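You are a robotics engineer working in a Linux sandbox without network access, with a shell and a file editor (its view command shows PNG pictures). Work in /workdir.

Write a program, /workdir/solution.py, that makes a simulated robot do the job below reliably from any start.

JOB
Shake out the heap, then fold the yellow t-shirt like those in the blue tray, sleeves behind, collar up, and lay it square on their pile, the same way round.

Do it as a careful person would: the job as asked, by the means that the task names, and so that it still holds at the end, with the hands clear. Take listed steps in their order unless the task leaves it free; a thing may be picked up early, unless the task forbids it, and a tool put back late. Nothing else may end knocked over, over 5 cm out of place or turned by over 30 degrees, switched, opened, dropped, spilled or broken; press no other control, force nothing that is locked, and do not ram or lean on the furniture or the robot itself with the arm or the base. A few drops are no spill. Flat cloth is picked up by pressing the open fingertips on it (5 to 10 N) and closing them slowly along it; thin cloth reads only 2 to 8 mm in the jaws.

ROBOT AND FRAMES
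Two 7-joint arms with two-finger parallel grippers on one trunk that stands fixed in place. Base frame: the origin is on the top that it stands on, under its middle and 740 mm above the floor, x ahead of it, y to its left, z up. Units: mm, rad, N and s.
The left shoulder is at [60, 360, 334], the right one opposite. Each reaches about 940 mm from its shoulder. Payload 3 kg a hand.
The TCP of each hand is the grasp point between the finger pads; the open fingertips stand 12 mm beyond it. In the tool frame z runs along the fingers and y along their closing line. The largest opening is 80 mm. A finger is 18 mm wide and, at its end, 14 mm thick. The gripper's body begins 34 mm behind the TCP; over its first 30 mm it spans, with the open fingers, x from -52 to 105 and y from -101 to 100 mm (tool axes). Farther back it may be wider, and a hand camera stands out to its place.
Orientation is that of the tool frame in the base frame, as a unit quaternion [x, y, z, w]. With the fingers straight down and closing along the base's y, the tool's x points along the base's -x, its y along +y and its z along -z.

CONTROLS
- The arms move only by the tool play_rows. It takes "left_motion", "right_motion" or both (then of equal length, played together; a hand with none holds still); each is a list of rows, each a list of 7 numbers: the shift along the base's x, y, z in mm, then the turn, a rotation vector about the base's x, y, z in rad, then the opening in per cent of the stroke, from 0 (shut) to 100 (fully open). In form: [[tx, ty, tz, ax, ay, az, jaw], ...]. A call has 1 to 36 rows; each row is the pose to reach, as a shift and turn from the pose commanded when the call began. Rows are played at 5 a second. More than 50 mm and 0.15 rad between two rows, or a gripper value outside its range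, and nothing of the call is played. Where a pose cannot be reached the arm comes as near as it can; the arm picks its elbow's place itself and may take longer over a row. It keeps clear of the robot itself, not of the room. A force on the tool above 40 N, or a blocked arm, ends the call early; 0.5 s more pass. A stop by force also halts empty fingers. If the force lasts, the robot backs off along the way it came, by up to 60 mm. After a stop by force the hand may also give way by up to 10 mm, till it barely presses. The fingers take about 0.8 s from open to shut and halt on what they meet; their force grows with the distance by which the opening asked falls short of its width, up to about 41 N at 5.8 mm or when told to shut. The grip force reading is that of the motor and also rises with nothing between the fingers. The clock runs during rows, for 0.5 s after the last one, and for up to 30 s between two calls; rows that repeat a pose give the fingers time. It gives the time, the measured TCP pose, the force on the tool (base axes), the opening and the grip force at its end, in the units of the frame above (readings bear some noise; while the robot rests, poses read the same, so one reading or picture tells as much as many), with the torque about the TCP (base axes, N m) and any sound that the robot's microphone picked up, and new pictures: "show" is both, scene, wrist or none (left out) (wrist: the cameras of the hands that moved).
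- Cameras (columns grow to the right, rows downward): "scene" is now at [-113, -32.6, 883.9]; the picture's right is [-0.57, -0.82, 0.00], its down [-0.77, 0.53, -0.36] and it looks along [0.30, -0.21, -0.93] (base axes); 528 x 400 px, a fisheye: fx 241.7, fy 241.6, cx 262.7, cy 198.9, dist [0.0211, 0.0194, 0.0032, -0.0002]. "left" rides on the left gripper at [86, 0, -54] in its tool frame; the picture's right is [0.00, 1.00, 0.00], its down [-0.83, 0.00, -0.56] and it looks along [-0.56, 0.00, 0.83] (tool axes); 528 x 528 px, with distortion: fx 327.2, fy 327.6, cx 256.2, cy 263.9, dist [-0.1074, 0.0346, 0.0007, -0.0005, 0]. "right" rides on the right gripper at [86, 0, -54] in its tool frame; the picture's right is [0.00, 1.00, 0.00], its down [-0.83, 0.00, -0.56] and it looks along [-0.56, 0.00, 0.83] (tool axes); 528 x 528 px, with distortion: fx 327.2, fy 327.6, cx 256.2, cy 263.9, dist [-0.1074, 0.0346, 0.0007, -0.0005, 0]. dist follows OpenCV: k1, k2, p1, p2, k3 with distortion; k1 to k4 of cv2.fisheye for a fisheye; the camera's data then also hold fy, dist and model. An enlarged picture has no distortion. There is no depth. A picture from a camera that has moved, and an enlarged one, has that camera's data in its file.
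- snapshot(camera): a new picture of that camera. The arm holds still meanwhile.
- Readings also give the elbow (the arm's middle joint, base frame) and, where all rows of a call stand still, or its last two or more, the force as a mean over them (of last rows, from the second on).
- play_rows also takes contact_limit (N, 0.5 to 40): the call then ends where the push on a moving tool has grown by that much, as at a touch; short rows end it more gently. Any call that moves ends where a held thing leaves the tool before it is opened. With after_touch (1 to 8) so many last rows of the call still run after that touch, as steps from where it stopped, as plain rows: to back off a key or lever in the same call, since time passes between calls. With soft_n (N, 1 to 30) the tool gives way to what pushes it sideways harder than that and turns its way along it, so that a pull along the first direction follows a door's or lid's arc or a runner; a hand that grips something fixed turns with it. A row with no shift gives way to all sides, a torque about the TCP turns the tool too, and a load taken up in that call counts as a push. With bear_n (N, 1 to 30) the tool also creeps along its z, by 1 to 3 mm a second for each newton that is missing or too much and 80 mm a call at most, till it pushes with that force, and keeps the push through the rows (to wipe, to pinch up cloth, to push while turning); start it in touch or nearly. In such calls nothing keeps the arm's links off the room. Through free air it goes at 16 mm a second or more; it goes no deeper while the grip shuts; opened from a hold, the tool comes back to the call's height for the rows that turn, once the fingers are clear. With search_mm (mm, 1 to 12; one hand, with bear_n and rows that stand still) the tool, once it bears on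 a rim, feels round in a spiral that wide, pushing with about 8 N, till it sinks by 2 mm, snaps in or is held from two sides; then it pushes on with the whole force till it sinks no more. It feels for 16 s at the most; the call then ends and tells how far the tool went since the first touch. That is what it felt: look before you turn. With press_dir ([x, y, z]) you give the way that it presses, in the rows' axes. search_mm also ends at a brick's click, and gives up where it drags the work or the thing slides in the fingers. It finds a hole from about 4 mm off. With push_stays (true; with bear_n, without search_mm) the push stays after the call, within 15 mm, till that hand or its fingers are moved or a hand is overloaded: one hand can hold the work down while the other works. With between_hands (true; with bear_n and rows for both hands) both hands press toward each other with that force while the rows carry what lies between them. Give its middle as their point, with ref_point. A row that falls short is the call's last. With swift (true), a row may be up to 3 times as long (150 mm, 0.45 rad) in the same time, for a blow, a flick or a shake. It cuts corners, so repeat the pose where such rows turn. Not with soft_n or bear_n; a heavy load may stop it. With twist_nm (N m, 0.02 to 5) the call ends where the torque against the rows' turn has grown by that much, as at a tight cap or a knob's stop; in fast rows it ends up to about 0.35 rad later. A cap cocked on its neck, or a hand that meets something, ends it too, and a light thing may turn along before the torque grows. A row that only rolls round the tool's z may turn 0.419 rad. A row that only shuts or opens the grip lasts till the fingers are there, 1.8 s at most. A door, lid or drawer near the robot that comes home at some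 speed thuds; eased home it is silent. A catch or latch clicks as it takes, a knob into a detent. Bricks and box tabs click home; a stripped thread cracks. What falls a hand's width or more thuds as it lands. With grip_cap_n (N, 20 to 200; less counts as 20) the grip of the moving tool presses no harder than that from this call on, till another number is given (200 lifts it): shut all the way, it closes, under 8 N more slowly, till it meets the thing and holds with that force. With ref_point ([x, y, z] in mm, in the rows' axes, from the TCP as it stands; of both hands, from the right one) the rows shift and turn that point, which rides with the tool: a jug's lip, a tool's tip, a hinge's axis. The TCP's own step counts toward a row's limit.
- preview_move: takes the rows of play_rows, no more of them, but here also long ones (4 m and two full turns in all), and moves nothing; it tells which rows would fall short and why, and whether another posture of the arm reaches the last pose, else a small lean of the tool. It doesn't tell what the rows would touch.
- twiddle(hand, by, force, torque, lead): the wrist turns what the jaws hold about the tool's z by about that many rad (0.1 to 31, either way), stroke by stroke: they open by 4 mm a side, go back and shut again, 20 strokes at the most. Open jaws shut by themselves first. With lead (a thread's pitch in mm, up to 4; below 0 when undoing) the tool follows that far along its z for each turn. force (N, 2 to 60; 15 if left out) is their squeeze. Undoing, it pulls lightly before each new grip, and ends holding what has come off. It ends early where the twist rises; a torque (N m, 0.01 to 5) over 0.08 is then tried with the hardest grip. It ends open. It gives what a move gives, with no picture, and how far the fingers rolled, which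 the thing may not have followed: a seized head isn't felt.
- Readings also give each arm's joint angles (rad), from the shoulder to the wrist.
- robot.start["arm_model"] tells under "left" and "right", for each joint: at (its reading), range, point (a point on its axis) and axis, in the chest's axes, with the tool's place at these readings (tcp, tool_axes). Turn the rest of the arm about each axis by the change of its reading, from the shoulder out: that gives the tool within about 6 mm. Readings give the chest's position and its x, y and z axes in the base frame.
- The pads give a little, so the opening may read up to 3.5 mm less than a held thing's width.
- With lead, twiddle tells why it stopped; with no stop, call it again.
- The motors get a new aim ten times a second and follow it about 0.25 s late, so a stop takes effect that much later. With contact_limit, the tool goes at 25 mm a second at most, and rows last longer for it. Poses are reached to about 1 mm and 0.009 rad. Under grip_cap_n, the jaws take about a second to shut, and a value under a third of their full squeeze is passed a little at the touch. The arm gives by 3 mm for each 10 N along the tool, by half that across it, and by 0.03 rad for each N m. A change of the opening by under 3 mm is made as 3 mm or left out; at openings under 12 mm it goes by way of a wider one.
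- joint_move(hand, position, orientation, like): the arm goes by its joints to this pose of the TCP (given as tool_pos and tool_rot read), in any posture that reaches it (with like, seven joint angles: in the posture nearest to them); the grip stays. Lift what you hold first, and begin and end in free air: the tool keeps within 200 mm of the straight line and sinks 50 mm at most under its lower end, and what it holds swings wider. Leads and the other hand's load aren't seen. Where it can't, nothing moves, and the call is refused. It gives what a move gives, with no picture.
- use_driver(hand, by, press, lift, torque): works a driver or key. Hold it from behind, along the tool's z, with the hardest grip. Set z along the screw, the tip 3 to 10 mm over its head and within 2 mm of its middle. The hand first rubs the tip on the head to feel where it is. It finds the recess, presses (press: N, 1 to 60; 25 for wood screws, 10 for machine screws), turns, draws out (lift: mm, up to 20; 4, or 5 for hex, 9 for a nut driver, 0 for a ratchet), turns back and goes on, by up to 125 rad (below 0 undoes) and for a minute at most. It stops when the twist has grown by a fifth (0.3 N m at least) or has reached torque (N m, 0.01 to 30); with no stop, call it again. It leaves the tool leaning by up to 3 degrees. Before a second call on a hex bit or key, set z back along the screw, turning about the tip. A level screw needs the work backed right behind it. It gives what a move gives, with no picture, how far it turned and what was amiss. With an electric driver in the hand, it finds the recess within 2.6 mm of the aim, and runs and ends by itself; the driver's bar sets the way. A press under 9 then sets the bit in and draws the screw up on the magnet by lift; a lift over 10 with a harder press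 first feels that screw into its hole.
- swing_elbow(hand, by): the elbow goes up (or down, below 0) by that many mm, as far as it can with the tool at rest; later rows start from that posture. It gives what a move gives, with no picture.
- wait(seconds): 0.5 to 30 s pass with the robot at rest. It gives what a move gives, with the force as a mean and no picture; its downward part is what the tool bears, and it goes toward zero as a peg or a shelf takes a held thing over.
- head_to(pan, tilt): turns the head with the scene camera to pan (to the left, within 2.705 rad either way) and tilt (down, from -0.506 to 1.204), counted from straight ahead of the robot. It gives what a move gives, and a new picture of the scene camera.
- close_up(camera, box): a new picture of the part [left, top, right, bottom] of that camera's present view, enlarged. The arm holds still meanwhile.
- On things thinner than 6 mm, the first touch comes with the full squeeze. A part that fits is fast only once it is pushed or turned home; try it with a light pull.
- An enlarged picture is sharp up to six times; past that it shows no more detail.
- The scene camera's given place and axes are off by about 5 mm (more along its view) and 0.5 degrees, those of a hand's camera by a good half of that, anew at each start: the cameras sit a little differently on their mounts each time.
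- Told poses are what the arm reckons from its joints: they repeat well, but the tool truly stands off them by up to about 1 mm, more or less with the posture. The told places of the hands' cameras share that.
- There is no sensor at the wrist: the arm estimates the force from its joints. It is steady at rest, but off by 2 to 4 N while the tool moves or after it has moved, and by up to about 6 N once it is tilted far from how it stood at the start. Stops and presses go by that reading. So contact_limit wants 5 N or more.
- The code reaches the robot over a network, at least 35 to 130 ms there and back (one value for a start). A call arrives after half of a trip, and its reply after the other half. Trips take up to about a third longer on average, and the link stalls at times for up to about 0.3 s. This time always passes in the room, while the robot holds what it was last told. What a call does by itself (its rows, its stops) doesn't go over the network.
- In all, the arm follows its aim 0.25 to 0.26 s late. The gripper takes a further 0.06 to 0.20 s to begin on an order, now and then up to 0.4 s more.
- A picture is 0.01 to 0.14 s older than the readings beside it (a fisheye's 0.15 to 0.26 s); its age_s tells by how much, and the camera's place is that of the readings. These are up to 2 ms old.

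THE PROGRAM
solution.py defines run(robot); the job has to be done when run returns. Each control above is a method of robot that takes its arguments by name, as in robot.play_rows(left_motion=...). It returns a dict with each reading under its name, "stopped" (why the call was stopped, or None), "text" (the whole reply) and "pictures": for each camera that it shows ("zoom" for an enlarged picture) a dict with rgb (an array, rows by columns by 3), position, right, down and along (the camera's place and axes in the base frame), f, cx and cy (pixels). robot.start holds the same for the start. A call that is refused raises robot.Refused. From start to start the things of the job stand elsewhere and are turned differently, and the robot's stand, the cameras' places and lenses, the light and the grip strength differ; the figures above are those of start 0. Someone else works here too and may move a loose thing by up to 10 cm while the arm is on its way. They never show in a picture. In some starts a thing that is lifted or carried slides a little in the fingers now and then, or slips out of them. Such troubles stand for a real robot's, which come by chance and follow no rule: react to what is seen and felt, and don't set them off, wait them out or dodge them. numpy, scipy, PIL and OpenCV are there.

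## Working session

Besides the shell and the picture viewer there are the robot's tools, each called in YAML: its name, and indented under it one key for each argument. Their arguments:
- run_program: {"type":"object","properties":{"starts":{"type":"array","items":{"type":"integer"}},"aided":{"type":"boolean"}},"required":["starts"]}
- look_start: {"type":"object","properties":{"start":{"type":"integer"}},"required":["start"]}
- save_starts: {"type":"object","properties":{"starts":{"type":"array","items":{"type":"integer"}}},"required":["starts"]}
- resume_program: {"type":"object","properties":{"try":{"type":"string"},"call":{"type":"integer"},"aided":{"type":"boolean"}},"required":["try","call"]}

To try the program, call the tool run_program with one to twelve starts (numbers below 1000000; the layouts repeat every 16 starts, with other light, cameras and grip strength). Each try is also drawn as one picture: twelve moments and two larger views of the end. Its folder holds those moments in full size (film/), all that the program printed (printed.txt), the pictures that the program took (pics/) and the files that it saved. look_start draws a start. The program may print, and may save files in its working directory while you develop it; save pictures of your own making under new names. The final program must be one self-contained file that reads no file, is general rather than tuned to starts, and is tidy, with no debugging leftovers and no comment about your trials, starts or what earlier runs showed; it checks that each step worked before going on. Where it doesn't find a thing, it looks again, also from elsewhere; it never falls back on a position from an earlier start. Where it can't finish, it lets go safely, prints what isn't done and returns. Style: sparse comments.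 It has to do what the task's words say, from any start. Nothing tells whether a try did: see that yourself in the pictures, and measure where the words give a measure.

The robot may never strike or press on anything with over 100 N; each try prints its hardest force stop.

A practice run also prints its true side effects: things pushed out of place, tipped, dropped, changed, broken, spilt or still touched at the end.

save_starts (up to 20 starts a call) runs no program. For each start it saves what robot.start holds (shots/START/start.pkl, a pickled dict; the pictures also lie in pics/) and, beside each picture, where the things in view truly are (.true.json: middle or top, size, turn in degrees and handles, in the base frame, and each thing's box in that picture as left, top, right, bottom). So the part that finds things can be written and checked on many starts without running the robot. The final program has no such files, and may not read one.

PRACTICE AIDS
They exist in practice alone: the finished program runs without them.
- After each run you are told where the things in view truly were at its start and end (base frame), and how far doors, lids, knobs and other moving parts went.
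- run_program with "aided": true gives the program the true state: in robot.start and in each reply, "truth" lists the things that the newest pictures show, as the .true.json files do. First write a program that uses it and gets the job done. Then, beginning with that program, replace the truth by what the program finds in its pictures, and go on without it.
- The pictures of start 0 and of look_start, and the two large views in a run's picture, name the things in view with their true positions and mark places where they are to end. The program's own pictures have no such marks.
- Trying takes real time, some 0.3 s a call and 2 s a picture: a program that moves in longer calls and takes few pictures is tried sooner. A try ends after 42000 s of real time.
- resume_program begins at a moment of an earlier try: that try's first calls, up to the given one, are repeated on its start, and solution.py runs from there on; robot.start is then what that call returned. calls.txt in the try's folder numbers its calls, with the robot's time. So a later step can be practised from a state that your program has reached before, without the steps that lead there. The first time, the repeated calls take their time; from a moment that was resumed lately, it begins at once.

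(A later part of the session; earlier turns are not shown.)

```bash
cd /workdir; cat src/c_job.py
```

```text
HANG = {hand: np.array([555.0, 70 * SIDE[hand], 740.0]) for hand in HANDS}
HOLD = np.array([540.0, 0.0, 480.0])
P = dict(shift=1, bear=7, lroll=45, vlay=45.0, zlay=24, grip_u=145, w=30, over=-4, zrel=24, sweep=0, roll=0, cross="collar", cw=36, czrel=34, csweep=0, croll=0, carry="side", kw=50, kover=3, kz=12, extra=25)  #DEV


def choose_place(table, outline, held, pairs, ways):
    """Where and which way to lay the shirt down, as a frame headed the way that the hands drag it.

    Points are (towards the left hand, along the drag). The outline has to be on the free top; held
    lists places of the hands that lay it, pairs those of later grips, for which the hands may swap.
    """
    grids = np.meshgrid(np.arange(100.0, 720, 20), np.arange(-340.0, 341, 20), np.arange(-80.0, 81, 10), ways)
    x, y, angle, way = (g.ravel() for g in grids)
    origin, ahead = np.c_[x, y], direction(angle)
    leftward, forward = left_of(ahead), ahead * way[:, None]

    def world(point):
        return origin + point[0] * leftward + point[1] * forward

    cost = 0.003 * np.sum((world((0, -200)) - [420, 0])**2, 1) + 0.05 * angle**2
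    for *point, weight in outline:
        cost += weight * np.maximum(25 - table.room(world(point)), 0)**2
    for left, right in held:
        cost += pair_cost(world(left), world(right))
    keep = np.argsort(cost)[:3000]
    origin, leftward, forward, cost = origin[keep], leftward[keep], forward[keep], cost[keep]
    for steps in pairs:
        places = [(world(a), world(b)) for a, b in steps]
        cost += np.minimum(sum(pair_cost(a, b) for a, b in places), sum(pair_cost(b, a) for a, b in places))
        cost += sum(0.5 * np.maximum(115 - table.from_pile(p), 0)**2 for p in places[0])
    best = np.argmin(cost)
    note("place", origin[best], int(heading(forward[best])), "cost", int(cost[best]))  #DEV
    return Frame(origin[best], heading(forward[best])), leftward[best]


def share_out(*steps):
    """Which hand takes which of two points, given their places over a move."""
    straight = sum(pair_cost(a, b) for a, b in steps) <= sum(pair_cost(b, a) for a, b in steps)
    return dict(zip(HANDS, (0, 1) if straight else (1, 0)))


def outermost(blob, towards, outward, inset, among=None):
    """Edge point, facing outward, next to the farthest spot towards a side that lies that far inside."""
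    depth = cv2.distanceTransform(blob.mask.astype(np.uint8), cv2.DIST_L2, 5) * blob.view.res
    spots = blob.view.points(depth >= inset)
    if among is not None:
        spots = spots[among(spots)]
    if not len(spots):
        raise Setback("there is no edge to take")
    return edge_from(blob, spots[np.argmax(spots @ towards)], outward)


def edge_from(blob, spot, outward):
    line = spot + np.arange(0.0, 300)[:, None] * outward
    return line[np.argmin(blob.holds(line))]


def crossing(rays):
    """The point nearest to several (start, direction) rays."""
    sums = [np.eye(3) - np.outer(along, along) for _, along in rays]
    return np.linalg.solve(sum(sums), sum(m @ start for m, (start, _) in zip(sums, rays)))


def ray_to(picture, point):
    start = np.asarray(picture["position"], float)
    return start, unit(point - start)


class Job:
    def __init__(self, robot):
        self.arms = Arms(robot)
        self.scene = self.table = self.pile = self.pile_size = self.pile_top = self.pile_hand = None
        self.shirt_at = None
        self.lays = 0

    # Looking

    def waiting(self, hand):
        return at((520, 400 * SIDE[hand], 380), (-30 * SIDE[hand], 0, 0))

    def look_down(self, centre, height, hands=HANDS, back=60.0):
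        """A picture from a hand camera above a place, the other hand keeping out of the way."""
        choices = []
        for hand in hands:
            yaw = azimuth(hand, centre)
            for behind in np.arange(-200.0, 360, 20):
                turn = vec(yaw, min(22 - np.degrees(np.arctan2(behind, height)), 35), 0)
                place = vec(centre - behind * direction(yaw), height) - rotation(turn).apply([86, 0, -54])
                strain = wrist_strain(hand, place, -turn[1]) + max(330 - radius(hand, place), 0)
                strain += 0.1 * abs(behind - back) + 0.02 * abs(radius(hand, centre) - 480)
                choices.append((strain, hand, place, turn))
        _, hand, place, turn = min(choices, key=lambda c: c[0])
        self.arms.move({hand: [at(place, turn)], OTHER[hand]: [self.waiting(OTHER[hand])]})
        return self.arms.picture(hand)

    def overview(self, attempt=0):
        """A picture of the whole top; later attempts take it with the head and the arms elsewhere."""
        aside = (400, 400, 140)[attempt % 3]
        self.arms.move({h: [at((520, aside * SIDE[h], 380), (-30 * SIDE[h], 0, 0))] for h in HANDS})
        self.scene = self.arms.call("head_to", pan=(0.0, 0.6, -0.6, 0.3)[attempt % 4], tilt=0.95)["pictures"]["scene"]
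        return self.scene

    def survey(self):
        for attempt in range(6):
            piles = find_piles(View.level(self.overview(attempt), (450, 0), (650, 1000), z=24, res=4))
            if piles and self.measure_pile(piles[0].centre):
                if attempt:
                    self.overview()
                self.table = Table(View.level(self.scene, (450, 0), (650, 950), z=0, res=4), self.pile)
                note("edges", [(int(heading(n)), int(o)) for n, o in self.table.edges])  #DEV
                self.shirt_at = self.spot_shirt(self.scene)
                return
        raise Setback("the tray with the pile was not found")

    def measure_pile(self, centre):
        """Place, size and height of the pile, the height from two views of its motif."""
        self.pile_hand = min(HANDS, key=lambda h: radius(h, centre))
        rays = []
        for height, back in ((450, 330), (450, 330), (400, -100), (400, -100)):
            if len(rays) == (back < 0):
                picture = self.look_down(centre, height, [self.pile_hand], back)
                for pile in find_piles(View.level(picture, centre, (320, 320), z=24))[:1]:
                    centre = pile.centre
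                    if pile.whole and pile.shows_motif:
                        self.pile, self.pile_size = collar_frame(pile)
                        rays.append(ray_to(picture, vec(pile.motif.mean(0), 24)))
        if len(rays) == 2:
            self.pile_top = float(np.clip(crossing(rays)[2], 15, 120))
            pile = find_piles(View.level(picture, centre, (320, 320), z=self.pile_top - 15))[0]
            self.pile, self.pile_size = pile.box(self.pile.angle)
            note("pile", self.pile.origin.round(), round(wrap(self.pile.angle)), self.pile_size.round(), "top", round(self.pile_top, 1), "rays", round(np.degrees(np.arccos(rays[0][1] @ rays[1][1]))))  #DEV
        return len(rays) == 2

    def loose_cloths(self, view):
        off_pile = self.table.from_pile(view.grid()) > 14
        return [b for b in view.cloths(6000, off_pile) if self.table.room(b.centre) > -130]

    def spot_shirt(self, scene):
        cloths = self.loose_cloths(View.level(scene, (450, 0), (650, 950), z=30, res=4))
        return cloths[0].centre if cloths else None

    def see_shirt(self, height=620.0, z=3.0):
        """The whole shirt as a hand camera sees it from above."""
        for attempt in range(5):
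            if self.shirt_at is None:
                self.shirt_at = self.spot_shirt(self.overview(attempt))
            if self.shirt_at is not None:
                picture = self.look_down(self.shirt_at, height)
                cloths = self.loose_cloths(View.level(picture, self.shirt_at, (400, 400), z))
                self.shirt_at = (cloths[0].outline.min(0) + cloths[0].outline.max(0)) / 2 if cloths else None
                if cloths and (cloths[0].whole or attempt > 1):
                    return cloths[0]
                height = max(height, 620.0)
        raise Setback("the shirt was not found")

    # Gripping

    def pinch(self, edges, outward, yaws, width, over, thickness=6):
        """Press the open fingers on the cloth at these edge points and draw them together.

        The inner finger stays put while the outer one, which starts that far over the edge, sweeps in.
        """
        arms = self.arms
        starts = {h: e + outward[h] * (over - width / 2) for h, e in edges.items()}
        grips = {h: s - outward[h] * width / 2 * P["shift"] for h, s in starts.items()}
        turns = {h: leaning(h, vec(s, TIP), yaws[h], level=True) for h, s in starts.items()}
        low = {h: thickness + 9 * np.sin(np.radians(abs(t[1]))) + TIP * np.cos(np.radians(t[1])) for h, t in turns.items()}
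        arms.move({h: [at(vec(starts[h], 110), turns[h], width), at(vec(starts[h], low[h] + 25)), at(vec(starts[h], low[h]), rows=2)]
                   if h in edges else [self.waiting(h)] for h in HANDS})
        arms.move({h: [at(rows=4), at(vec(grips[h], low[h]), jaw=0, rows=5), at()] for h in edges}, EASY, bear_n=P["bear"])
        for hand in edges:
            arms.aim[hand][2] = arms.place(hand)[2]
            peek(self, "pinch", hand)  #DEV
        self.check_grip(*edges)
        return grips

    def check_grip(self, *hands):
        for hand in hands:
            if not self.arms.holds(hand):
                raise Setback(f"the {hand} hand has no cloth")

    def release(self, hands, opening, sweep=(0.0, 0.0)):
        paths = {}
        for hand in hands:
            place = self.arms.aim[hand][:3] + vec(sweep, 0)
            paths[hand] = [at(jaw=opening), at(place, rows=3)][:1 + np.any(sweep)] + [at(place + 80 * UP)]
        self.arms.move(paths, EASY)

    def free_yaws(self, hand, place, yaws):
        """Those yaws, each in its usable turn and the best first, that keep the hand off the robot's feet."""
        middle = easy_yaw(hand, place)
        yaws = middle + wrap(np.asarray(yaws, float) - middle)
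        body = balls(np.array([vec(place, 0, yaw, 0, 0) for yaw in yaws]))[:, :5, :2]
        gaps = np.minimum(radius(hand, body) - 190, np.linalg.norm(body - POST, axis=-1) - 125).min(1)
        off = np.abs(yaws - middle)
        cost = 0.2 * off + 4 * np.maximum(off - 135, 0) + 2 * np.maximum(-gaps, 0)
        return yaws[np.argsort(cost)], np.sort(cost)

    # Shaking out

    def take_up(self, blob, attempt):
        """Take the heap by its top, or a flatter tangle by a corner, and hang it up."""
        arms = self.arms
        if blob.area < 60000 and attempt < 2:
            hand = min(HANDS, key=lambda h: abs(radius(h, blob.centre) - 480))
            place = vec(blob.centre, (62, 32)[attempt])
            yaws, _ = self.free_yaws(hand, blob.centre, easy_yaw(hand, place) + np.arange(0, 360, 30))
            paths = [[at(place + 90 * UP, leaning(hand, place, yaw), 48), at(place)] for yaw in yaws[:4]]
            path = next((p for p in paths if arms.can_reach({hand: p})), paths[0])
            arms.move({hand: [path[0], at()], OTHER[hand]: [self.waiting(OTHER[hand])]})
            arms.move({hand: [path[1], at(jaw=0)]}, EASY)
            self.check_grip(hand)
        else:
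            costs = np.array([reach_cost(h, blob.outline) for h in HANDS])
            far = np.linalg.norm(blob.outline - blob.centre, axis=1) - np.sqrt(costs.min(0))
            far -= 3 * np.maximum(30 - self.table.room(blob.outline), 0) + np.maximum(115 - self.table.from_pile(blob.outline), 0)
            corner = blob.outline[np.argmax(far)]
            hand = min(HANDS, key=lambda h: abs(radius(h, corner) - 480))
            outward = unit(corner - blob.centre)
            yaw = self.free_yaws(hand, corner, heading(outward) + np.array([90, -90]))[0][0]
            self.pinch({hand: corner}, {hand: outward}, {hand: yaw}, 36, -8)
        above = vec(arms.place(hand)[:2], 480)
        self.hang_up(hand, [at(above, leaning(hand, above, arms.aim[hand][3]))])
        return hand

    def hang_up(self, holder, first=()):
        catcher = OTHER[holder]
        side = SIDE[catcher]
        ready = at(HANG[holder] + [115, 245 * side, -400], (-115 * side, -80, 0), 80)
        self.arms.move({holder: [*first, at(HANG[holder], (45 * side, -40, 0)), at()],
                        catcher: [*[self.waiting(catcher) for _ in first], ready]}, 90.0)
        self.check_grip(holder)

    def sight_tip(self, catcher, near):
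        """A ray to the cloth just above the lowest tip of the hanging shirt."""
        picture = self.arms.picture(catcher)
        sideways = left_of(unit(near[:2] - np.asarray(picture["position"])[:2]))
        view = View.upright(picture, near, sideways, 200, 120, 560)
        cloths = [b for b in view.cloths(1500) if abs(b.centre[0]) < 130]
        if not cloths:
            raise Setback("the hanging shirt was not seen")
        points = cloths[0].points
        tip = points[np.argmin(points[:, 1])]
        band = points[(np.abs(points[:, 1] - tip[1] - 24) < 5) & (np.abs(points[:, 0] - tip[0]) < 45)]
        spot = view.origin + vec(band[:, 0].mean(), tip[1] + 24) @ view.axes
        draw("tip", cloths[0], marks=[vec(band[:, 0].mean(), tip[1] + 24)], upright=True)  #DEV
        return ray_to(picture, spot), spot

    def catch_tip(self, holder):
        """The free hand takes the lowest tip of the hanging shirt; gives the distance between the grips."""
        arms, catcher = self.arms, OTHER[holder]
        side, hang = SIDE[catcher], HANG[holder]
        for attempt in range(3):
            if attempt:
                arms.move({catcher: [at(arms.place(catcher) + [0, 150 * side, 0], jaw=80)]})
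                self.hang_up(holder)
            first, spot = self.sight_tip(catcher, hang)
            arms.move({catcher: [at((spot[0], hang[1] + 165 * side, spot[2] + 15), (-90 * side, -90, 0))]})
            second, spot = self.sight_tip(catcher, vec(spot[0], hang[1]))
            tip = crossing([first, second])
            tip[:2] = hang[:2] + np.clip(tip[:2] - hang[:2], -90, 90)
            note("tip", tip.round()); peek(self, "hang")  #DEV
            turn = (-90 * side, -102, 0)
            arms.move({catcher: [at(tip + [0, 80 * side, 0], turn), at(tip - [0, 4 * side, 0], rows=3), at(jaw=0)]}, EASY)
            peek(self, "caught", catcher)  #DEV
            self.check_grip(holder)
            if arms.holds(catcher):
                return np.linalg.norm(arms.place(holder) - arms.place(catcher))
        raise Setback("the lowest tip was not caught")

    def hand_over(self, holder, length):
        catcher = OTHER[holder]
        self.arms.move({catcher: [at((575, 0.4 * length * SIDE[catcher], 520), (-70 * SIDE[catcher], -55, 0))],
                        holder: [at((575, 0.4 * length * SIDE[holder], 470), (-70 * SIDE[holder], -40, 0))]}, 90.0)
        self.check_grip(catcher)
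        self.arms.move({holder: [at(jaw=80)]})
        self.hang_up(catcher)
        return catcher

    def shake_out(self, blob, attempt):
        """From corner to corner the shirt hangs open; laid down so, it shows its shoulders."""
        self.shirt_at = None
        holder = self.take_up(blob, attempt)
        length = self.catch_tip(holder)
        for _ in range(3):
            holder = self.hand_over(holder, length)
            length = self.catch_tip(holder)
            note("length", round(length))  #DEV
            if length > 410:
                break
        half = (length - 8) / 2
        self.hold_out(half, [])
        s = SIDE[OTHER[holder]]
        outline = [(half, 0, 1), (-half, 0, 1), (0, -285, 2), (-138 * s, -305, 1), (205 * s, -126, 2), (-70 * s, -340, 0.3)]
        held = [((half, v), (-half, v)) for v in (0, -340)]
        frame, leftward = choose_place(self.table, outline, held, [[((0, -270), (195 * s, -120))]], (1, -1))
        self.lay(frame, leftward, half, 300)
        self.shirt_at = frame.world(0, -150)

    def hold_out(self, half, first):
        """Hold the shirt stretched between the hands."""
        self.arms.move({h: [*[w[h] for w in first], at(HOLD + [0, half * SIDE[h], 0], (-90 * SIDE[h], -10, 0)), at()]
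                        for h in HANDS}, BRISK)
        self.check_grip(*HANDS)

    def shake(self, along):
        places = {h: self.arms.aim[h][:3] for h in HANDS}
        strokes = ((45, 45), (-40, -15), (45, 45), (-40, -15), (0, 0), (0, 0))
        self.arms.move({h: [at(places[h] + vec(ahead * along, up)) for ahead, up in strokes] for h in HANDS}, 140.0)
        self.check_grip(*HANDS)
        peek(self, "held")  #DEV

    def lay(self, frame, leftward, half, depth, trail=0):
        """Shake the hanging shirt and draw it onto the table so that it trails flat behind the hands.

        Fingers that trail by some angle tip the collar forward.
        """
        ends = {h: frame.origin + half * SIDE[h] * leftward for h in HANDS}
        yaws = back_to_back(ends)

        def waypoint(hand, behind, z, trail):
            place = vec(ends[hand] - behind * frame.along, z)
            if trail:
                return at(place, trailing(hand, place, yaws[hand], -frame.along, trail))
            return at(place, leaning(hand, place, yaws[hand], level=z < 100))

        self.arms.move({h: [waypoint(h, depth + 20, depth + 90, trail)] for h in HANDS}, BRISK)
        self.shake(frame.along)
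        self.arms.move({h: [waypoint(h, depth + 40, depth + 35, 0.7 * trail), waypoint(h, depth - 40, depth - 35, 0.5 * trail),
                            waypoint(h, 0, P["zlay"], 0)] for h in HANDS}, P["vlay"])
        self.check_grip(*HANDS)
        self.release(HANDS, 44)

    def lay_face_down(self, fit):
        """Lift the shirt by its shoulders, shake it and spread it with its motif underneath."""
        self.shirt_at = None
        frame, arms = fit.frame, self.arms
        points = [fit.edge_near(s * P["grip_u"], -10 - 0.42 * (P["grip_u"] - 62)) for s in (-1, 1)]
        edges = {h: points[k] for h, k in share_out(points).items()}
        yaws = back_to_back(edges)
        outward = direction(yaws["left"] + 90)
        outward *= np.sign(outward @ frame.along)
        draw("shoulders", fit.blob, fit, points)  #DEV
        grips = self.pinch(edges, dict.fromkeys(HANDS, outward), yaws, 30, -5)
        half = np.linalg.norm(grips["left"] - grips["right"]) / 2 + 2
        self.hold_out(half, [{h: at(vec(g - 60 * outward, 230), leaning(h, vec(g - 60 * outward, 230), yaws[h])) for h, g in grips.items()}])
        chest = HOLD - 110 * UP
        view = View.upright(arms.enlarged(self.scene, chest, 230), chest, (0, 1), 260, 40, HOLD[2])
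        cloths = view.cloths()
        if not cloths:
            raise Setback("the held shirt was not seen")
        draw("face", cloths[0], upright=True)  #DEV
        way = -1 if cloths[0].shows_motif else 1
        drop = 25 + 0.42 * (P["grip_u"] - 62)
        outline = [(s * u, v + drop, weight) for s in (1, -1) for u, v, weight in
                   ((50, 0, 1), (130, -40, 1), (245, -110, 1), (160, -420, 2), (160, -300, 1), (0, -420, 1), (160, -455, 0.2))]
        held = [((half, v), (-half, v)) for v in (0, drop - 457)]
        sides = [[((s * 215, drop - 120), (s * 135, drop - 400)), ((-s * 25, drop - 120), (s * 55, drop - 400))] for s in (1, -1)]
        ends = [[((75, drop - 45), (-75, drop - 45)), ((75, drop - 400), (-75, drop - 400))]]
        frame, leftward = choose_place(self.table, outline, held, sides + ends, (way,))
        self.lay(frame, leftward, half, SHIRT_LENGTH - drop, P["lroll"])
        self.shirt_at = frame.world(0, -150)

    # Folding

    def turn_over(self, points, outward, crease, width, height, sweep, thickness=6):
        """Fold two edge points over a line that lies that far along outward."""
        mirrored = [p - 2 * (p @ outward - crease) * outward for p in points]
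        edges = {h: points[k] for h, k in share_out(points, mirrored).items()}
        apart = left_of(outward) * np.sign(left_of(outward) @ (edges["left"] - edges["right"]))
        yaws = back_to_back({"left": apart, "right": -apart})
        grips = self.pinch(edges, dict.fromkeys(HANDS, outward), yaws, width, P["over"], thickness)
        paths = {}
        for hand, grip in grips.items():
            arm = max(grip @ outward - crease, 15)
            hinge = grip - (grip @ outward - crease) * outward
            lifted = min(height - TIP - 4, 0.7 * arm)
            last = np.sqrt(arm**2 - lifted**2)
            top = max(0.65 * arm, 26) + TIP + 4
            paths[hand] = []
            for along, z in ((0.75 * arm, 0.7 * top + 5), (0, top), (-0.75 * last, max(0.7 * top + 5, lifted + TIP + 6)), (-last, lifted + TIP + 4)):
                place = vec(hinge + along * outward, z)
                paths[hand].append(at(place, leaning(hand, place, yaws[hand], level=True), rows=2))
        self.arms.move(paths, EASY)
        peek(self, "over")  #DEV
        self.check_grip(*HANDS)
        self.release(HANDS, width + 10, -sweep * outward)

    def fold_side(self, fit, side, crease):
        frame, blob = fit.frame, fit.blob
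        outward = side * frame.across
        sleeve = outermost(blob, outward + 0.15 * frame.along, outward, 12, lambda p: frame.local(p)[:, 1] > -215)
        hem = outermost(blob, outward - frame.along, outward, 14)
        draw("side", blob, fit, [sleeve, hem])  #DEV
        self.turn_over([sleeve, hem], outward, frame.origin @ outward + crease, P["w"], P["zrel"], P["sweep"])

    def fold(self, fit):
        """Sides and sleeves onto the back, then end over end."""
        width, length = self.pile_size
        frame = fit.frame
        self.shirt_at = frame.world(0, -SHIRT_LENGTH / 2)
        self.fold_side(fit, 1, width / 2)
        fit = ShirtFit(self.see_shirt())
        note("fit %.2f yoke %.2f body %.2f" % (fit.overlap, fit.yoke, fit.body), fit.frame.origin.round() - frame.origin.round(), round(wrap(fit.frame.angle - frame.angle)))  #DEV
        if np.linalg.norm(fit.frame.origin - frame.origin) > 25 or abs(wrap(fit.frame.angle - frame.angle)) > 8:
            fit.frame = frame
        self.fold_side(fit, -1, width / 2)
        strip = self.see_shirt(z=6)
        frame, size = strip.box(frame.angle)
        note("strip", size.round())  #DEV
        end = 1 if P["cross"] == "collar" else -1
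        outward = end * frame.along
        points = [edge_from(strip, frame.world(s * (size[0] / 2 - 22), 0), outward) for s in (-1, 1)]
        draw("strip", strip, marks=points)  #DEV
        crease = frame.world(0, size[1] / 2 - length + 4) @ outward
        self.turn_over(points, outward, crease, P["cw"], P["czrel"], P["csweep"], 10)
        self.shirt_at = frame.world(0, -end * 100)
        parcel = self.see_shirt(450, z=10)
        frame, size = parcel.box(frame.angle + (180 if end > 0 else 0))
        note("parcel", size.round()); draw("parcel", parcel); peek(self, "parcel", point=vec(frame.origin, 10), half=170)  #DEV
        return parcel, frame, size

    # Stacking

    def stack(self, parcel, frame, size):
        arms, hand, pile = self.arms, self.pile_hand, self.pile
        flip = P["cross"] != "collar"
        width, over = P["kw"], P["kover"]
        choices = []
        for u, v in {"side": ((1, 0), (-1, 0)), "collar": ((0, 1),), "fold": ((0, -1),), "corner": ((1, -1), (-1, -1))}[P["carry"]]:
            spot = np.array([u, v]) * size / 2
            normal = unit(np.array([u, v], float))
            mirror = np.array([-1 if flip else 1, 1])
            outward, landing = frame.world(*normal) - frame.origin, pile.world(*normal * mirror) - pile.origin
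            edge = edge_from(parcel, frame.world(*(spot - 70 * normal)), outward)
            grip = edge + outward * (over - width)
            target = pile.world(*frame.local(grip) * mirror)
            depth = np.max((grip - parcel.outline) @ outward)
            swing = heading(landing) - heading(outward) + 180 * flip
            for yaw in heading(outward) + np.array([90, -90]):
                (pick,), (cost,) = self.free_yaws(hand, grip, [yaw])
                (put,), (more,) = self.free_yaws(hand, target, [yaw + swing])
                aloft = reach_cost(hand, grip - 0.7 * depth * outward) + reach_cost(hand, target - depth * landing)
                cost += more + np.sqrt(reach_cost(hand, grip) + reach_cost(hand, target) + 0.1 * aloft) + 0.1 * abs(put - pick)
                choices.append((cost, edge, outward, landing, target, depth, pick, put))
        cost, edge, outward, landing, target, depth, pick, put = min(choices, key=lambda c: c[0])
        note("carry cost", int(cost), edge.round(), target.round(), int(depth), int(pick), int(put))  #DEV
        grip = self.pinch({hand: edge}, {hand: outward}, {hand: pick}, width, over, 16)[hand]
        floor = self.pile_top + TIP

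        def waypoint(spot, z, yaw):
            return at(vec(spot, z), leaning(hand, vec(spot, z), yaw, level=z < floor + 30))

        arms.move({hand: [waypoint(grip - 0.15 * depth * outward, 0.45 * depth + TIP, pick), waypoint(grip - 0.6 * depth * outward, depth + TIP, pick),
                          waypoint(grip - 0.7 * depth * outward, floor + depth + 45, pick)]}, EASY)
        peek(self, "lifted", half=220)  #DEV
        start = target - (depth + P["extra"]) * landing
        arms.move({hand: [waypoint(start, floor + depth + 45, put)]}, EASY)
        peek(self, "carried", half=220)  #DEV
        self.check_grip(hand)
        arms.move({hand: [waypoint(start, floor + depth + 20, put), waypoint(start + 50 * landing, floor + depth - 25, put),
                          waypoint(target, floor + (16 if flip else 2), put)]}, 30.0)
        peek(self, "placed", half=220)  #DEV
        if flip:
            self.release([hand], width + 10, P["csweep"] * landing)
        else:
            opened = arms.aim[hand][:3] + vec(width / 2 * landing, 0)
            arms.move({hand: [at(opened, jaw=width, rows=5), at(), at(opened + 80 * UP)]}, EASY)
        picture = self.look_down(pile.origin, 420, [hand], 0)
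        final = (find_piles(View.level(picture, pile.origin, (250, 250), z=self.pile_top, res=1)) + [None])[0]
        draw("final", final, marks=[pile.world(u * 94, v * 114) for u in (1, -1) for v in (1, -1)])  #DEV
        peek(self, "final", point=vec(pile.origin, 40), half=190)  #DEV

    # The whole job

    def let_go(self):
        """Put down whatever is held, on the free top, and lift the hands clear."""
        arms = self.arms
        holding = [h for h in HANDS if arms.holds(h) and arms.place(h)[2] > 150]
        try:
            if holding:
                free = [h for h in HANDS if h != holding[0]]
                arms.move({h: [at(jaw=80)] for h in free})
                arms.move({h: [self.waiting(h)] for h in free})
                arms.move({holding[0]: [at((450, 0, 500), (-60 * SIDE[holding[0]], 0, 0)), at((330, 0, 110))]}, BRISK)
        except Setback as why:
            print("Could not put the shirt down:", why)
        try:
            arms.move({h: [at(jaw=60)] for h in HANDS})
            arms.move({h: [at(vec(arms.place(h)[:2], max(arms.place(h)[2], 200)))] for h in HANDS})
        except Setback as why:
            print("Could not lift the hands:", why)
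        self.shirt_at = None

    def advance(self, misses):
        """Look at the shirt and take the next step that its state calls for; True once it is stacked."""
        if self.table is None:
            self.survey()
        blob = self.see_shirt()
        fit = ShirtFit(blob) if blob.area > 60000 else None
        note("shirt area", int(blob.area), blob.shows_motif, fit and "fit %.2f yoke %.2f body %.2f" % (fit.overlap, fit.yoke, fit.body)); draw("state", blob, fit)  #DEV
        if fit is None or fit.overlap < 0.82 or fit.yoke + fit.body < 0.8:
            if fit is None:
                blob = self.loose_cloths(View.level(blob.view.picture, blob.centre, (300, 300), z=40))[0]
            self.shake_out(blob, misses)
        elif fit.body < 0.6 or blob.shows_motif or (fit.overlap < 0.95 or fit.yoke < 0.7) and self.lays < 2:
            self.lay_face_down(fit)
            self.lays += 1
        else:
            self.stack(*self.fold(fit))
            return True
        return False


def run(robot):
    job = Job(robot)
    misses = 0
    for _ in range(12):
        try:
            if job.advance(misses):
                return
            misses = 0
        except Setback as why:
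            print("Trying again:", why)
            note("SETBACK", why); setback_hook(job)  #DEV
            misses += 1
            job.let_go()
    print("Not done: the shirt is not folded on the pile.")
```

```bash
cd /workdir; cat src/b_move.py; cat src/d_dev.py; cat src/e_var.py; cat dev/build.sh dev/s.sh
```

```text
FAST, BRISK, EASY, SLOW = 115.0, 70.0, 45.0, 14.0  # mm a row
FINGERS_DOWN = Rotation.from_quat([0, 1, 0, 0])
TIP = 12.0
UPPER_ARM, FOREARM = 327.0, 393.0
# Balls (x, y, z, radius) that fill the hand and wrist, in the tool frame.
HAND_BALLS = np.array([(0, 0, -10, 28), (0, 68, -70, 38), (0, -68, -70, 38), (0, 0, -70, 42),
                       (80, 0, -70, 35), (0, 0, -150, 50), (0, 0, -220, 54)], float)


def at(place=None, turn=None, jaw=None, rows=1):
    """A waypoint: TCP place, (yaw, pitch, roll) from fingers down, opening in mm. What is left out stays."""
    blank = [np.nan] * 3
    return vec(blank if place is None else place, blank if turn is None else turn, np.nan if jaw is None else jaw, rows)


def rotation(turn):
    return Rotation.from_euler("ZYX", turn, degrees=True) * FINGERS_DOWN


def balls(poses):
    return poses[:, None, :3] + np.einsum("nij,bj->nbi", rotation(poses[:, 3:6]).as_matrix(), HAND_BALLS[:, :3])


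def radius(hand, place):
    return np.linalg.norm(place[..., :2] - SHOULDER[hand], axis=-1)


def azimuth(hand, place):
    return heading(place[..., :2] - SHOULDER[hand])


def easy_yaw(hand, place):
    """The yaw that leaves the last joint in the middle of its range."""
    return azimuth(hand, place) - 45 * SIDE[hand]


def wrist_strain(hand, place, lean):
    """How far the wrist is out of easy range, or the elbow behind its base, with the fingers leaning outward."""
    a = np.radians(lean)
    out = radius(hand, place) - 207 * np.sin(a) - 88 * np.cos(a)
    up = place[2] + 207 * np.cos(a) - 88 * np.sin(a) - 333
    span = np.hypot(out, up)
    bend = np.arccos(np.clip((UPPER_ARM**2 + span**2 - FOREARM**2) / (2 * UPPER_ARM * span), -1, 1))
    elbow = UPPER_ARM * np.cos(np.arctan2(up, out) + bend)
    return np.maximum(span - 680, 0) + np.maximum(250 - span, 0) + np.maximum(-40 - elbow, 0)


def leaning(hand, place, yaw, level=False):
    """The turn with that yaw, leant no more than reach needs; level keeps both fingertips at one height."""
    leans = np.arange(-30.0, 46, 2)
    lean = np.radians(leans[np.argmin(wrist_strain(hand, place, leans) + 0.05 * np.abs(leans))])
    ahead, aside = np.sin(lean) * direction(azimuth(hand, place) - yaw)
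    roll = np.degrees(np.arcsin(aside))
    return vec(yaw, -np.degrees(np.arctan2(ahead, np.cos(lean))), np.clip(roll, -5, 5) if level else roll)


def trailing(hand, place, yaw, backward, most):
    """The turn with that yaw whose fingers roll towards backward, by as much of that angle as reach allows."""
    rolls = np.arange(0.0, most + 1, 2.5)
    share = backward @ direction(azimuth(hand, place))
    leans = np.degrees(np.arctan(np.tan(np.radians(rolls)) * share))
    roll = rolls[np.argmin(wrist_strain(hand, place + 25 * UP, leans) - 0.3 * rolls)]
    return vec(yaw, 0, roll * np.sign(left_of(direction(yaw)) @ backward))


def reach_cost(hand, place):
    r = radius(hand, place)
    return (0.5 * np.maximum(350 - r, 0)**2 + 2 * np.maximum(305 - r, 0)**2 + 3 * np.maximum(r - 745, 0)**2
            + 2 * np.maximum(175 - np.linalg.norm(place - POST, axis=-1), 0)**2)


def pair_cost(left, right):
    """Grows as two hands get out of easy reach or into the way of each other's arm."""
    apart = np.linalg.norm(left - right, axis=-1)
    cost = reach_cost("left", left) + reach_cost("right", right)
    for hand, own, other in (("left", left, right), ("right", right, left)):
        arm = unit(own - SHOULDER[hand])
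        aside = -SIDE[hand] * np.sum((other - own) * left_of(arm), -1)
        clear = np.where(np.sum((other - own) * arm, -1) > 0, apart, aside)
        cost = cost + np.maximum(np.minimum(0.95 * apart, 220) - clear, 0)**2
    return cost


def back_to_back(places):
    """Yaws that point the cameras away from each other, the jaws closing across the line between the hands."""
    yaw = wrap(heading(places["left"][:2] - places["right"][:2]) - 90)
    return {"left": yaw - 90, "right": yaw + 90}


class Arms:
    def __init__(self, robot):
        self.robot, self.state = robot, robot.start
        self.aim = {}
        for hand in HANDS:
            self.reset(hand)

    def reset(self, hand):
        turn = (self.turn(hand) * FINGERS_DOWN.inv()).as_euler("ZYX", degrees=True)
        self.aim[hand] = vec(self.place(hand), turn, min(self.gap(hand), 80))

    def place(self, hand):
        return np.array(self.state[hand + "_tool_pos"], float)

    def turn(self, hand):
        return Rotation.from_quat(self.state[hand + "_tool_rot"])

    def gap(self, hand):
        return self.state[hand + "_finger_gap"]

    def holds(self, hand):
        return self.aim[hand][6] == 0 and self.gap(hand) > 0.6

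    def call(self, name, **arguments):
        try:
            reply = getattr(self.robot, name)(**arguments)
        except self.robot.Refused as refusal:
            raise Setback(f"{name} was refused: {refusal}") from refusal
        if "left_tool_pos" in reply:
            self.state = reply
        return reply

    def picture(self, camera):
        picture = self.call("snapshot", camera=camera)["pictures"][camera]
        return dict(picture, last_row=350) if camera in HANDS else picture

    def enlarged(self, scene, point, half):
        """A close-up of the scene camera around a point."""
        middle = project(scene, point[None])[0]
        reach = np.clip(half * scene["f"] / np.linalg.norm(point - scene["position"]), 30, 190)
        rows, columns = scene["rgb"].shape[:2]
        middle = np.clip(middle, reach, [columns - reach, rows - reach])
        box = [int(b) for b in (*(middle - reach), *(middle + reach))]
        return self.call("close_up", camera="scene", box=box)["pictures"]["zoom"]

    def plan(self, paths, step):
        """One pose a row for each hand, the hands passing their waypoints together."""
        poses = {hand: self.aim[hand][None] for hand in paths}
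        for k in range(max(map(len, paths.values()))):
            lines, rows = {}, 1
            for hand, path in paths.items():
                start, waypoint = poses[hand][-1], path[k] if k < len(path) else at()
                line = np.linspace(start, np.where(np.isnan(waypoint[:7]), start, waypoint[:7]), 121)
                r = radius(hand, line)
                least = np.minimum(min(r[0], r[-1]), np.interp(line[:, 2], (150, 400), (345, 440)))
                line[:, :2] += unit(line[:, :2] - SHOULDER[hand]) * np.maximum(least - r, 0)[:, None]
                change = 120 * np.diff(line, axis=0)
                rows = max(rows, waypoint[7], np.linalg.norm(change[:, :3], axis=1).max() / step,
                           np.linalg.norm(change[0, 3:6]) / (6.8 * max(1, step / EASY)))
                lines[hand] = line
            picks = np.linspace(0, 120, int(np.ceil(rows - 1e-6)) + 1)[1:]
            for hand, line in lines.items():
                poses[hand] = np.vstack([poses[hand], np.array([np.interp(picks, range(121), c) for c in line.T]).T])
        return {hand: p[1:] for hand, p in poses.items()}

    def rows(self, poses):
        return {hand + "_motion": np.c_[p[:, :3] - self.place(hand),
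                                        (rotation(p[:, 3:6]) * self.turn(hand).inv()).as_rotvec(),
                                        np.clip(p[:, 6] / 0.8, 0, 100)].tolist() for hand, p in poses.items()}

    def hand_gap(self, poses):
        left, right = (balls(poses.get(hand, self.aim[hand][None])) for hand in HANDS)
        sizes = HAND_BALLS[:, 3]
        return np.min(np.linalg.norm(left[:, :, None] - right[:, None], axis=-1) - sizes[:, None] - sizes)

    def can_reach(self, paths):
        poses = self.plan(paths, 140.0)
        rows = {name: r[:36] for name, r in self.rows(poses).items()}
        try:
            return "every row is in reach" in self.call("preview_move", **rows)["text"]
        except Setback:
            return False

    def move(self, paths, step=FAST, **options):
        poses = self.plan(paths, step)
        if self.hand_gap(poses) < min(5, self.hand_gap({}) - 1):
            return self.move_in_turn(paths, step)
        if step > EASY:
            options["swift"] = True
        while len(next(iter(poses.values()))):
            turned = np.max([np.abs(p[:, 3:6] - self.aim[hand][3:6]).sum(1) for hand, p in poses.items()], 0)
            count = min(36, int(np.argmax(np.r_[turned, 999] > 170)))
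            self.play({hand: p[:count] for hand, p in poses.items()}, options)
            poses = {hand: p[count:] for hand, p in poses.items()}

    def move_in_turn(self, paths, step):
        clear = [hand for hand in paths if self.hand_gap(self.plan({hand: paths[hand]}, step)) > 5]
        if len(paths) < 2 or not clear or any(map(self.holds, HANDS)):
            raise Setback("the hands would meet")
        for hand in (clear[0], OTHER[clear[0]]):
            self.move({hand: paths[hand]}, step)

    def play(self, poses, options):
        reply = self.call("play_rows", **self.rows(poses), **options)
        short = False
        for hand, p in poses.items():
            p = np.vstack([self.aim[hand], p])
            miss = (np.linalg.norm(p[:, :3] - self.place(hand), axis=1)
                    + 100 * (rotation(p[:, 3:6]) * self.turn(hand).inv()).magnitude())
            if miss[-1] > 22 or reply["stopped"]:
                nearest = p[len(p) - 1 - np.argmin(miss[::-1])]
                self.aim[hand], short = vec(self.place(hand), nearest[3:]), True
            else:
                self.aim[hand] = p[-1]
        if short:
            raise Setback(reply["stopped"] or "a pose was out of reach")


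# ---- development harness ----
import os, time, traceback, pickle
_LOG = open("log.txt", "w"); _T0 = time.time(); _S = {"n": 0, "truth": None, "clock": 0, "calls": 0, "setbacks": 0}
class _Quit(Exception): pass
def note(*a): print("[%d %.0fs]" % (_S["calls"], _S["clock"]), *a, file=_LOG, flush=True)
def _save(tag, im):
    _S["n"] += 1; cv2.imwrite("d%02d_%s.png" % (_S["n"], tag), im)
def draw(tag, blob, fit=None, marks=(), upright=False):
    if blob is None: return
    v = blob.view
    if not upright:
        c = (blob.outline.min(0) + blob.outline.max(0)) / 2; h = max(np.ptp(blob.outline, axis=0).max() / 2 + 30, 170)
        v = View.level(v.picture, c, (h, h), v.origin[2], h / 200)
    o = np.clip(v.rgb, 0, 255).astype(np.uint8)[:, :, ::-1].copy(); o[~v.seen] //= 2
    px = lambda q: tuple(((q - v.low) / v.res).astype(int).tolist())
    for q in blob.outline[::3]: cv2.circle(o, px(q), 0, (255, 255, 255), -1)
    if fit is not None:
        for q, m in zip(fit.frame.world(SHIRT[:, :1], SHIRT[:, 1:]), fit.match): cv2.circle(o, px(q), 1, (0, int(255 * m), int(255 * (1 - m))), -1)
    for q in marks: cv2.circle(o, px(q), 3, (255, 0, 255), -1)
    _save(tag, np.ascontiguousarray(o[::-1] if upright else np.rot90(o)[:, ::-1]))
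    t = _S["truth"] or {}
    note("draw", _S["n"], tag, t.get("own_corners"), t.get("neck"), t.get("top_z"), t.get("lies_open"))
def peek(job, tag, camera=None, point=None, half=300):
    a = job.arms
    if camera: _save(tag, a.picture(camera)["rgb"][:, :, ::-1]); return
    if point is None:
        hs = [h for h in HANDS if a.aim[h][6] == 0] or HANDS
        point = np.mean([a.place(h) for h in hs], 0); point[2] = max(point[2] - 120, 0)
    _save(tag, a.enlarged(job.scene, point, half)["rgb"][:, :, ::-1])
    t = _S["truth"] or {}
    note("peek", _S["n"], tag, t.get("own_corners"), t.get("neck"), t.get("top_z"))
def setback_hook(job):
    _S["setbacks"] += 1
    if job.scene is not None: peek(job, "setback", half=400)
    if _S["setbacks"] > LIMITS["setbacks"]: raise _Quit()
def _elbow(h, r):
    e = (np.array(r[h + "_elbow"][:2]) - SHOULDER[h]) * [1, SIDE[h]]
    return "(%d,%d)" % ((e[1] - e[0]) / 2**.5, e[1])
class _Proxy:
    def __init__(s, robot): s.r = robot; s.start = robot.start; s.Refused = robot.Refused; s.see(robot.start)
    def see(s, r):
        for t in r.get("truth") or []:
            if t["name"] == "yellow t-shirt": _S["truth"] = t
        _S["clock"] = r.get("clock", _S["clock"])
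    def __getattr__(s, name):
        def f(**k):
            if _S["clock"] > LIMITS["clock"] or time.time() - _T0 > LIMITS["real"]: raise _Quit()
            try: r = getattr(s.r, name)(**k)
            except s.Refused as e: note("REFUSED", name, e); raise
            _S["calls"] += 1; s.see(r)
            extra = [l for l in r.get("text", "").split("\n") if l and not l.startswith(("left_", "right_", "clock", "chest", "head pan", "left joints", "right joints", "pictures", "truth", "stops so far", "taken", "stopped in")) and "times; it has" not in l]
            extra = [l for l in extra if not l.startswith(("played", "every row"))]
            if extra or r.get("stopped"): note("  TEXT", name, r.get("stopped"), " | ".join(extra)[:400])
            if name in ("play_rows", "joint_move", "swing_elbow"):
                note("  mv %.0f" % (time.time() - _T0), *["%s %s F%s g%.1f q%s e%s" % (h[0], np.round(r[h + "_tool_pos"]).astype(int).tolist(), np.round(r[h + "_ft_force"]).astype(int).tolist(), r[h + "_finger_gap"], np.round(r[h + "_joint angles"], 1).tolist(), _elbow(h, r)) for h in HANDS if h + "_motion" in k or k.get("hand") == h])
            return r
        return f
_run = run
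def run(robot):
    try: start = int(os.getcwd().split("start")[-1].split("_")[0])
    except ValueError: start = -1
    number = int(os.path.basename(os.getcwd())[:3]) if os.path.basename(os.getcwd())[:3].isdigit() else 0
    v = VARIANTS.get("run%d" % number, VARIANTS.get(start, {})); P.update(v); note("start", start, v, time.strftime("%H:%M:%S"))
    try: globals().get("dev_main", _run)(_Proxy(robot)); note("END")
    except _Quit: note("QUIT"); print("quit")
    except Exception: note(traceback.format_exc()); print("EXC")
LIMITS = dict(setbacks=2, clock=230, real=5600)
_S1=dict(w=30,over=-4,zrel=24,sweep=0); _S2=dict(w=30,over=3,zrel=22,sweep=25); _S3=dict(w=24,over=-4,zrel=34,sweep=0); _S4=dict(w=36,over=3,zrel=29,sweep=35)
_C1=dict(cross="collar",cw=36,czrel=34,csweep=0); _C2=dict(cross="collar",cw=36,czrel=27,csweep=35); _C3=dict(cross="collar",cw=30,czrel=50,csweep=0); _C4=dict(cross="hem",cw=36,czrel=30,csweep=25)
def _v(s,c,carry,kw,gu,lroll,vlay,**k): return dict(s,**c,carry=carry,kw=kw,grip_u=gu,lroll=lroll,vlay=vlay,**k)
VARIANTS = {10:_v(_S1,_C1,"side",50,145,45,45),13:_v(_S2,_C2,"collar",50,165,65,70),14:_v(_S3,_C3,"fold",50,145,65,70),7:_v(_S4,_C4,"collar",60,185,45,70),
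 1:_v(_S2,_C1,"collar",60,145,65,45),2:_v(_S1,_C2,"fold",50,165,45,45,shift=0),3:_v(_S3,_C4,"fold",50,145,45,70,shift=0),5:_v(_S4,_C3,"collar",65,145,65,45),
 8:_v(_S1,_C4,"fold",50,165,65,45),9:_v(_S2,_C3,"collar",45,145,45,45,shift=0),12:_v(_S3,_C2,"fold",36,165,45,70),4:_v(_S4,_C1,"corner",60,185,65,45,shift=0)}
#!/bin/sh
cd /workdir
if [ "$1" = final ]; then cat src/a_see.py src/b_move.py src/c_job.py | grep -v '#DEV$' > solution.py
else cat src/a_see.py src/b_move.py src/c_job.py src/d_dev.py src/e_var.py > solution.py; fi
python3 -m py_compile solution.py && wc -l solution.py
#!/bin/sh
for d in "$@"; do echo "== $d"; grep -v ' mv \| draw \| peek \| tip \| start \| TEXT play_rows stopped\|TEXT play_rows None [lr][a-z]* hand: *$' /workdir/runs/$d/log.txt | sed 's/shirt area/A/; s/SETBACK/SB/; s/the force on the tool passed.*/FORCE/' | cut -c1-130 | tr '\n' ' '; echo; done
```

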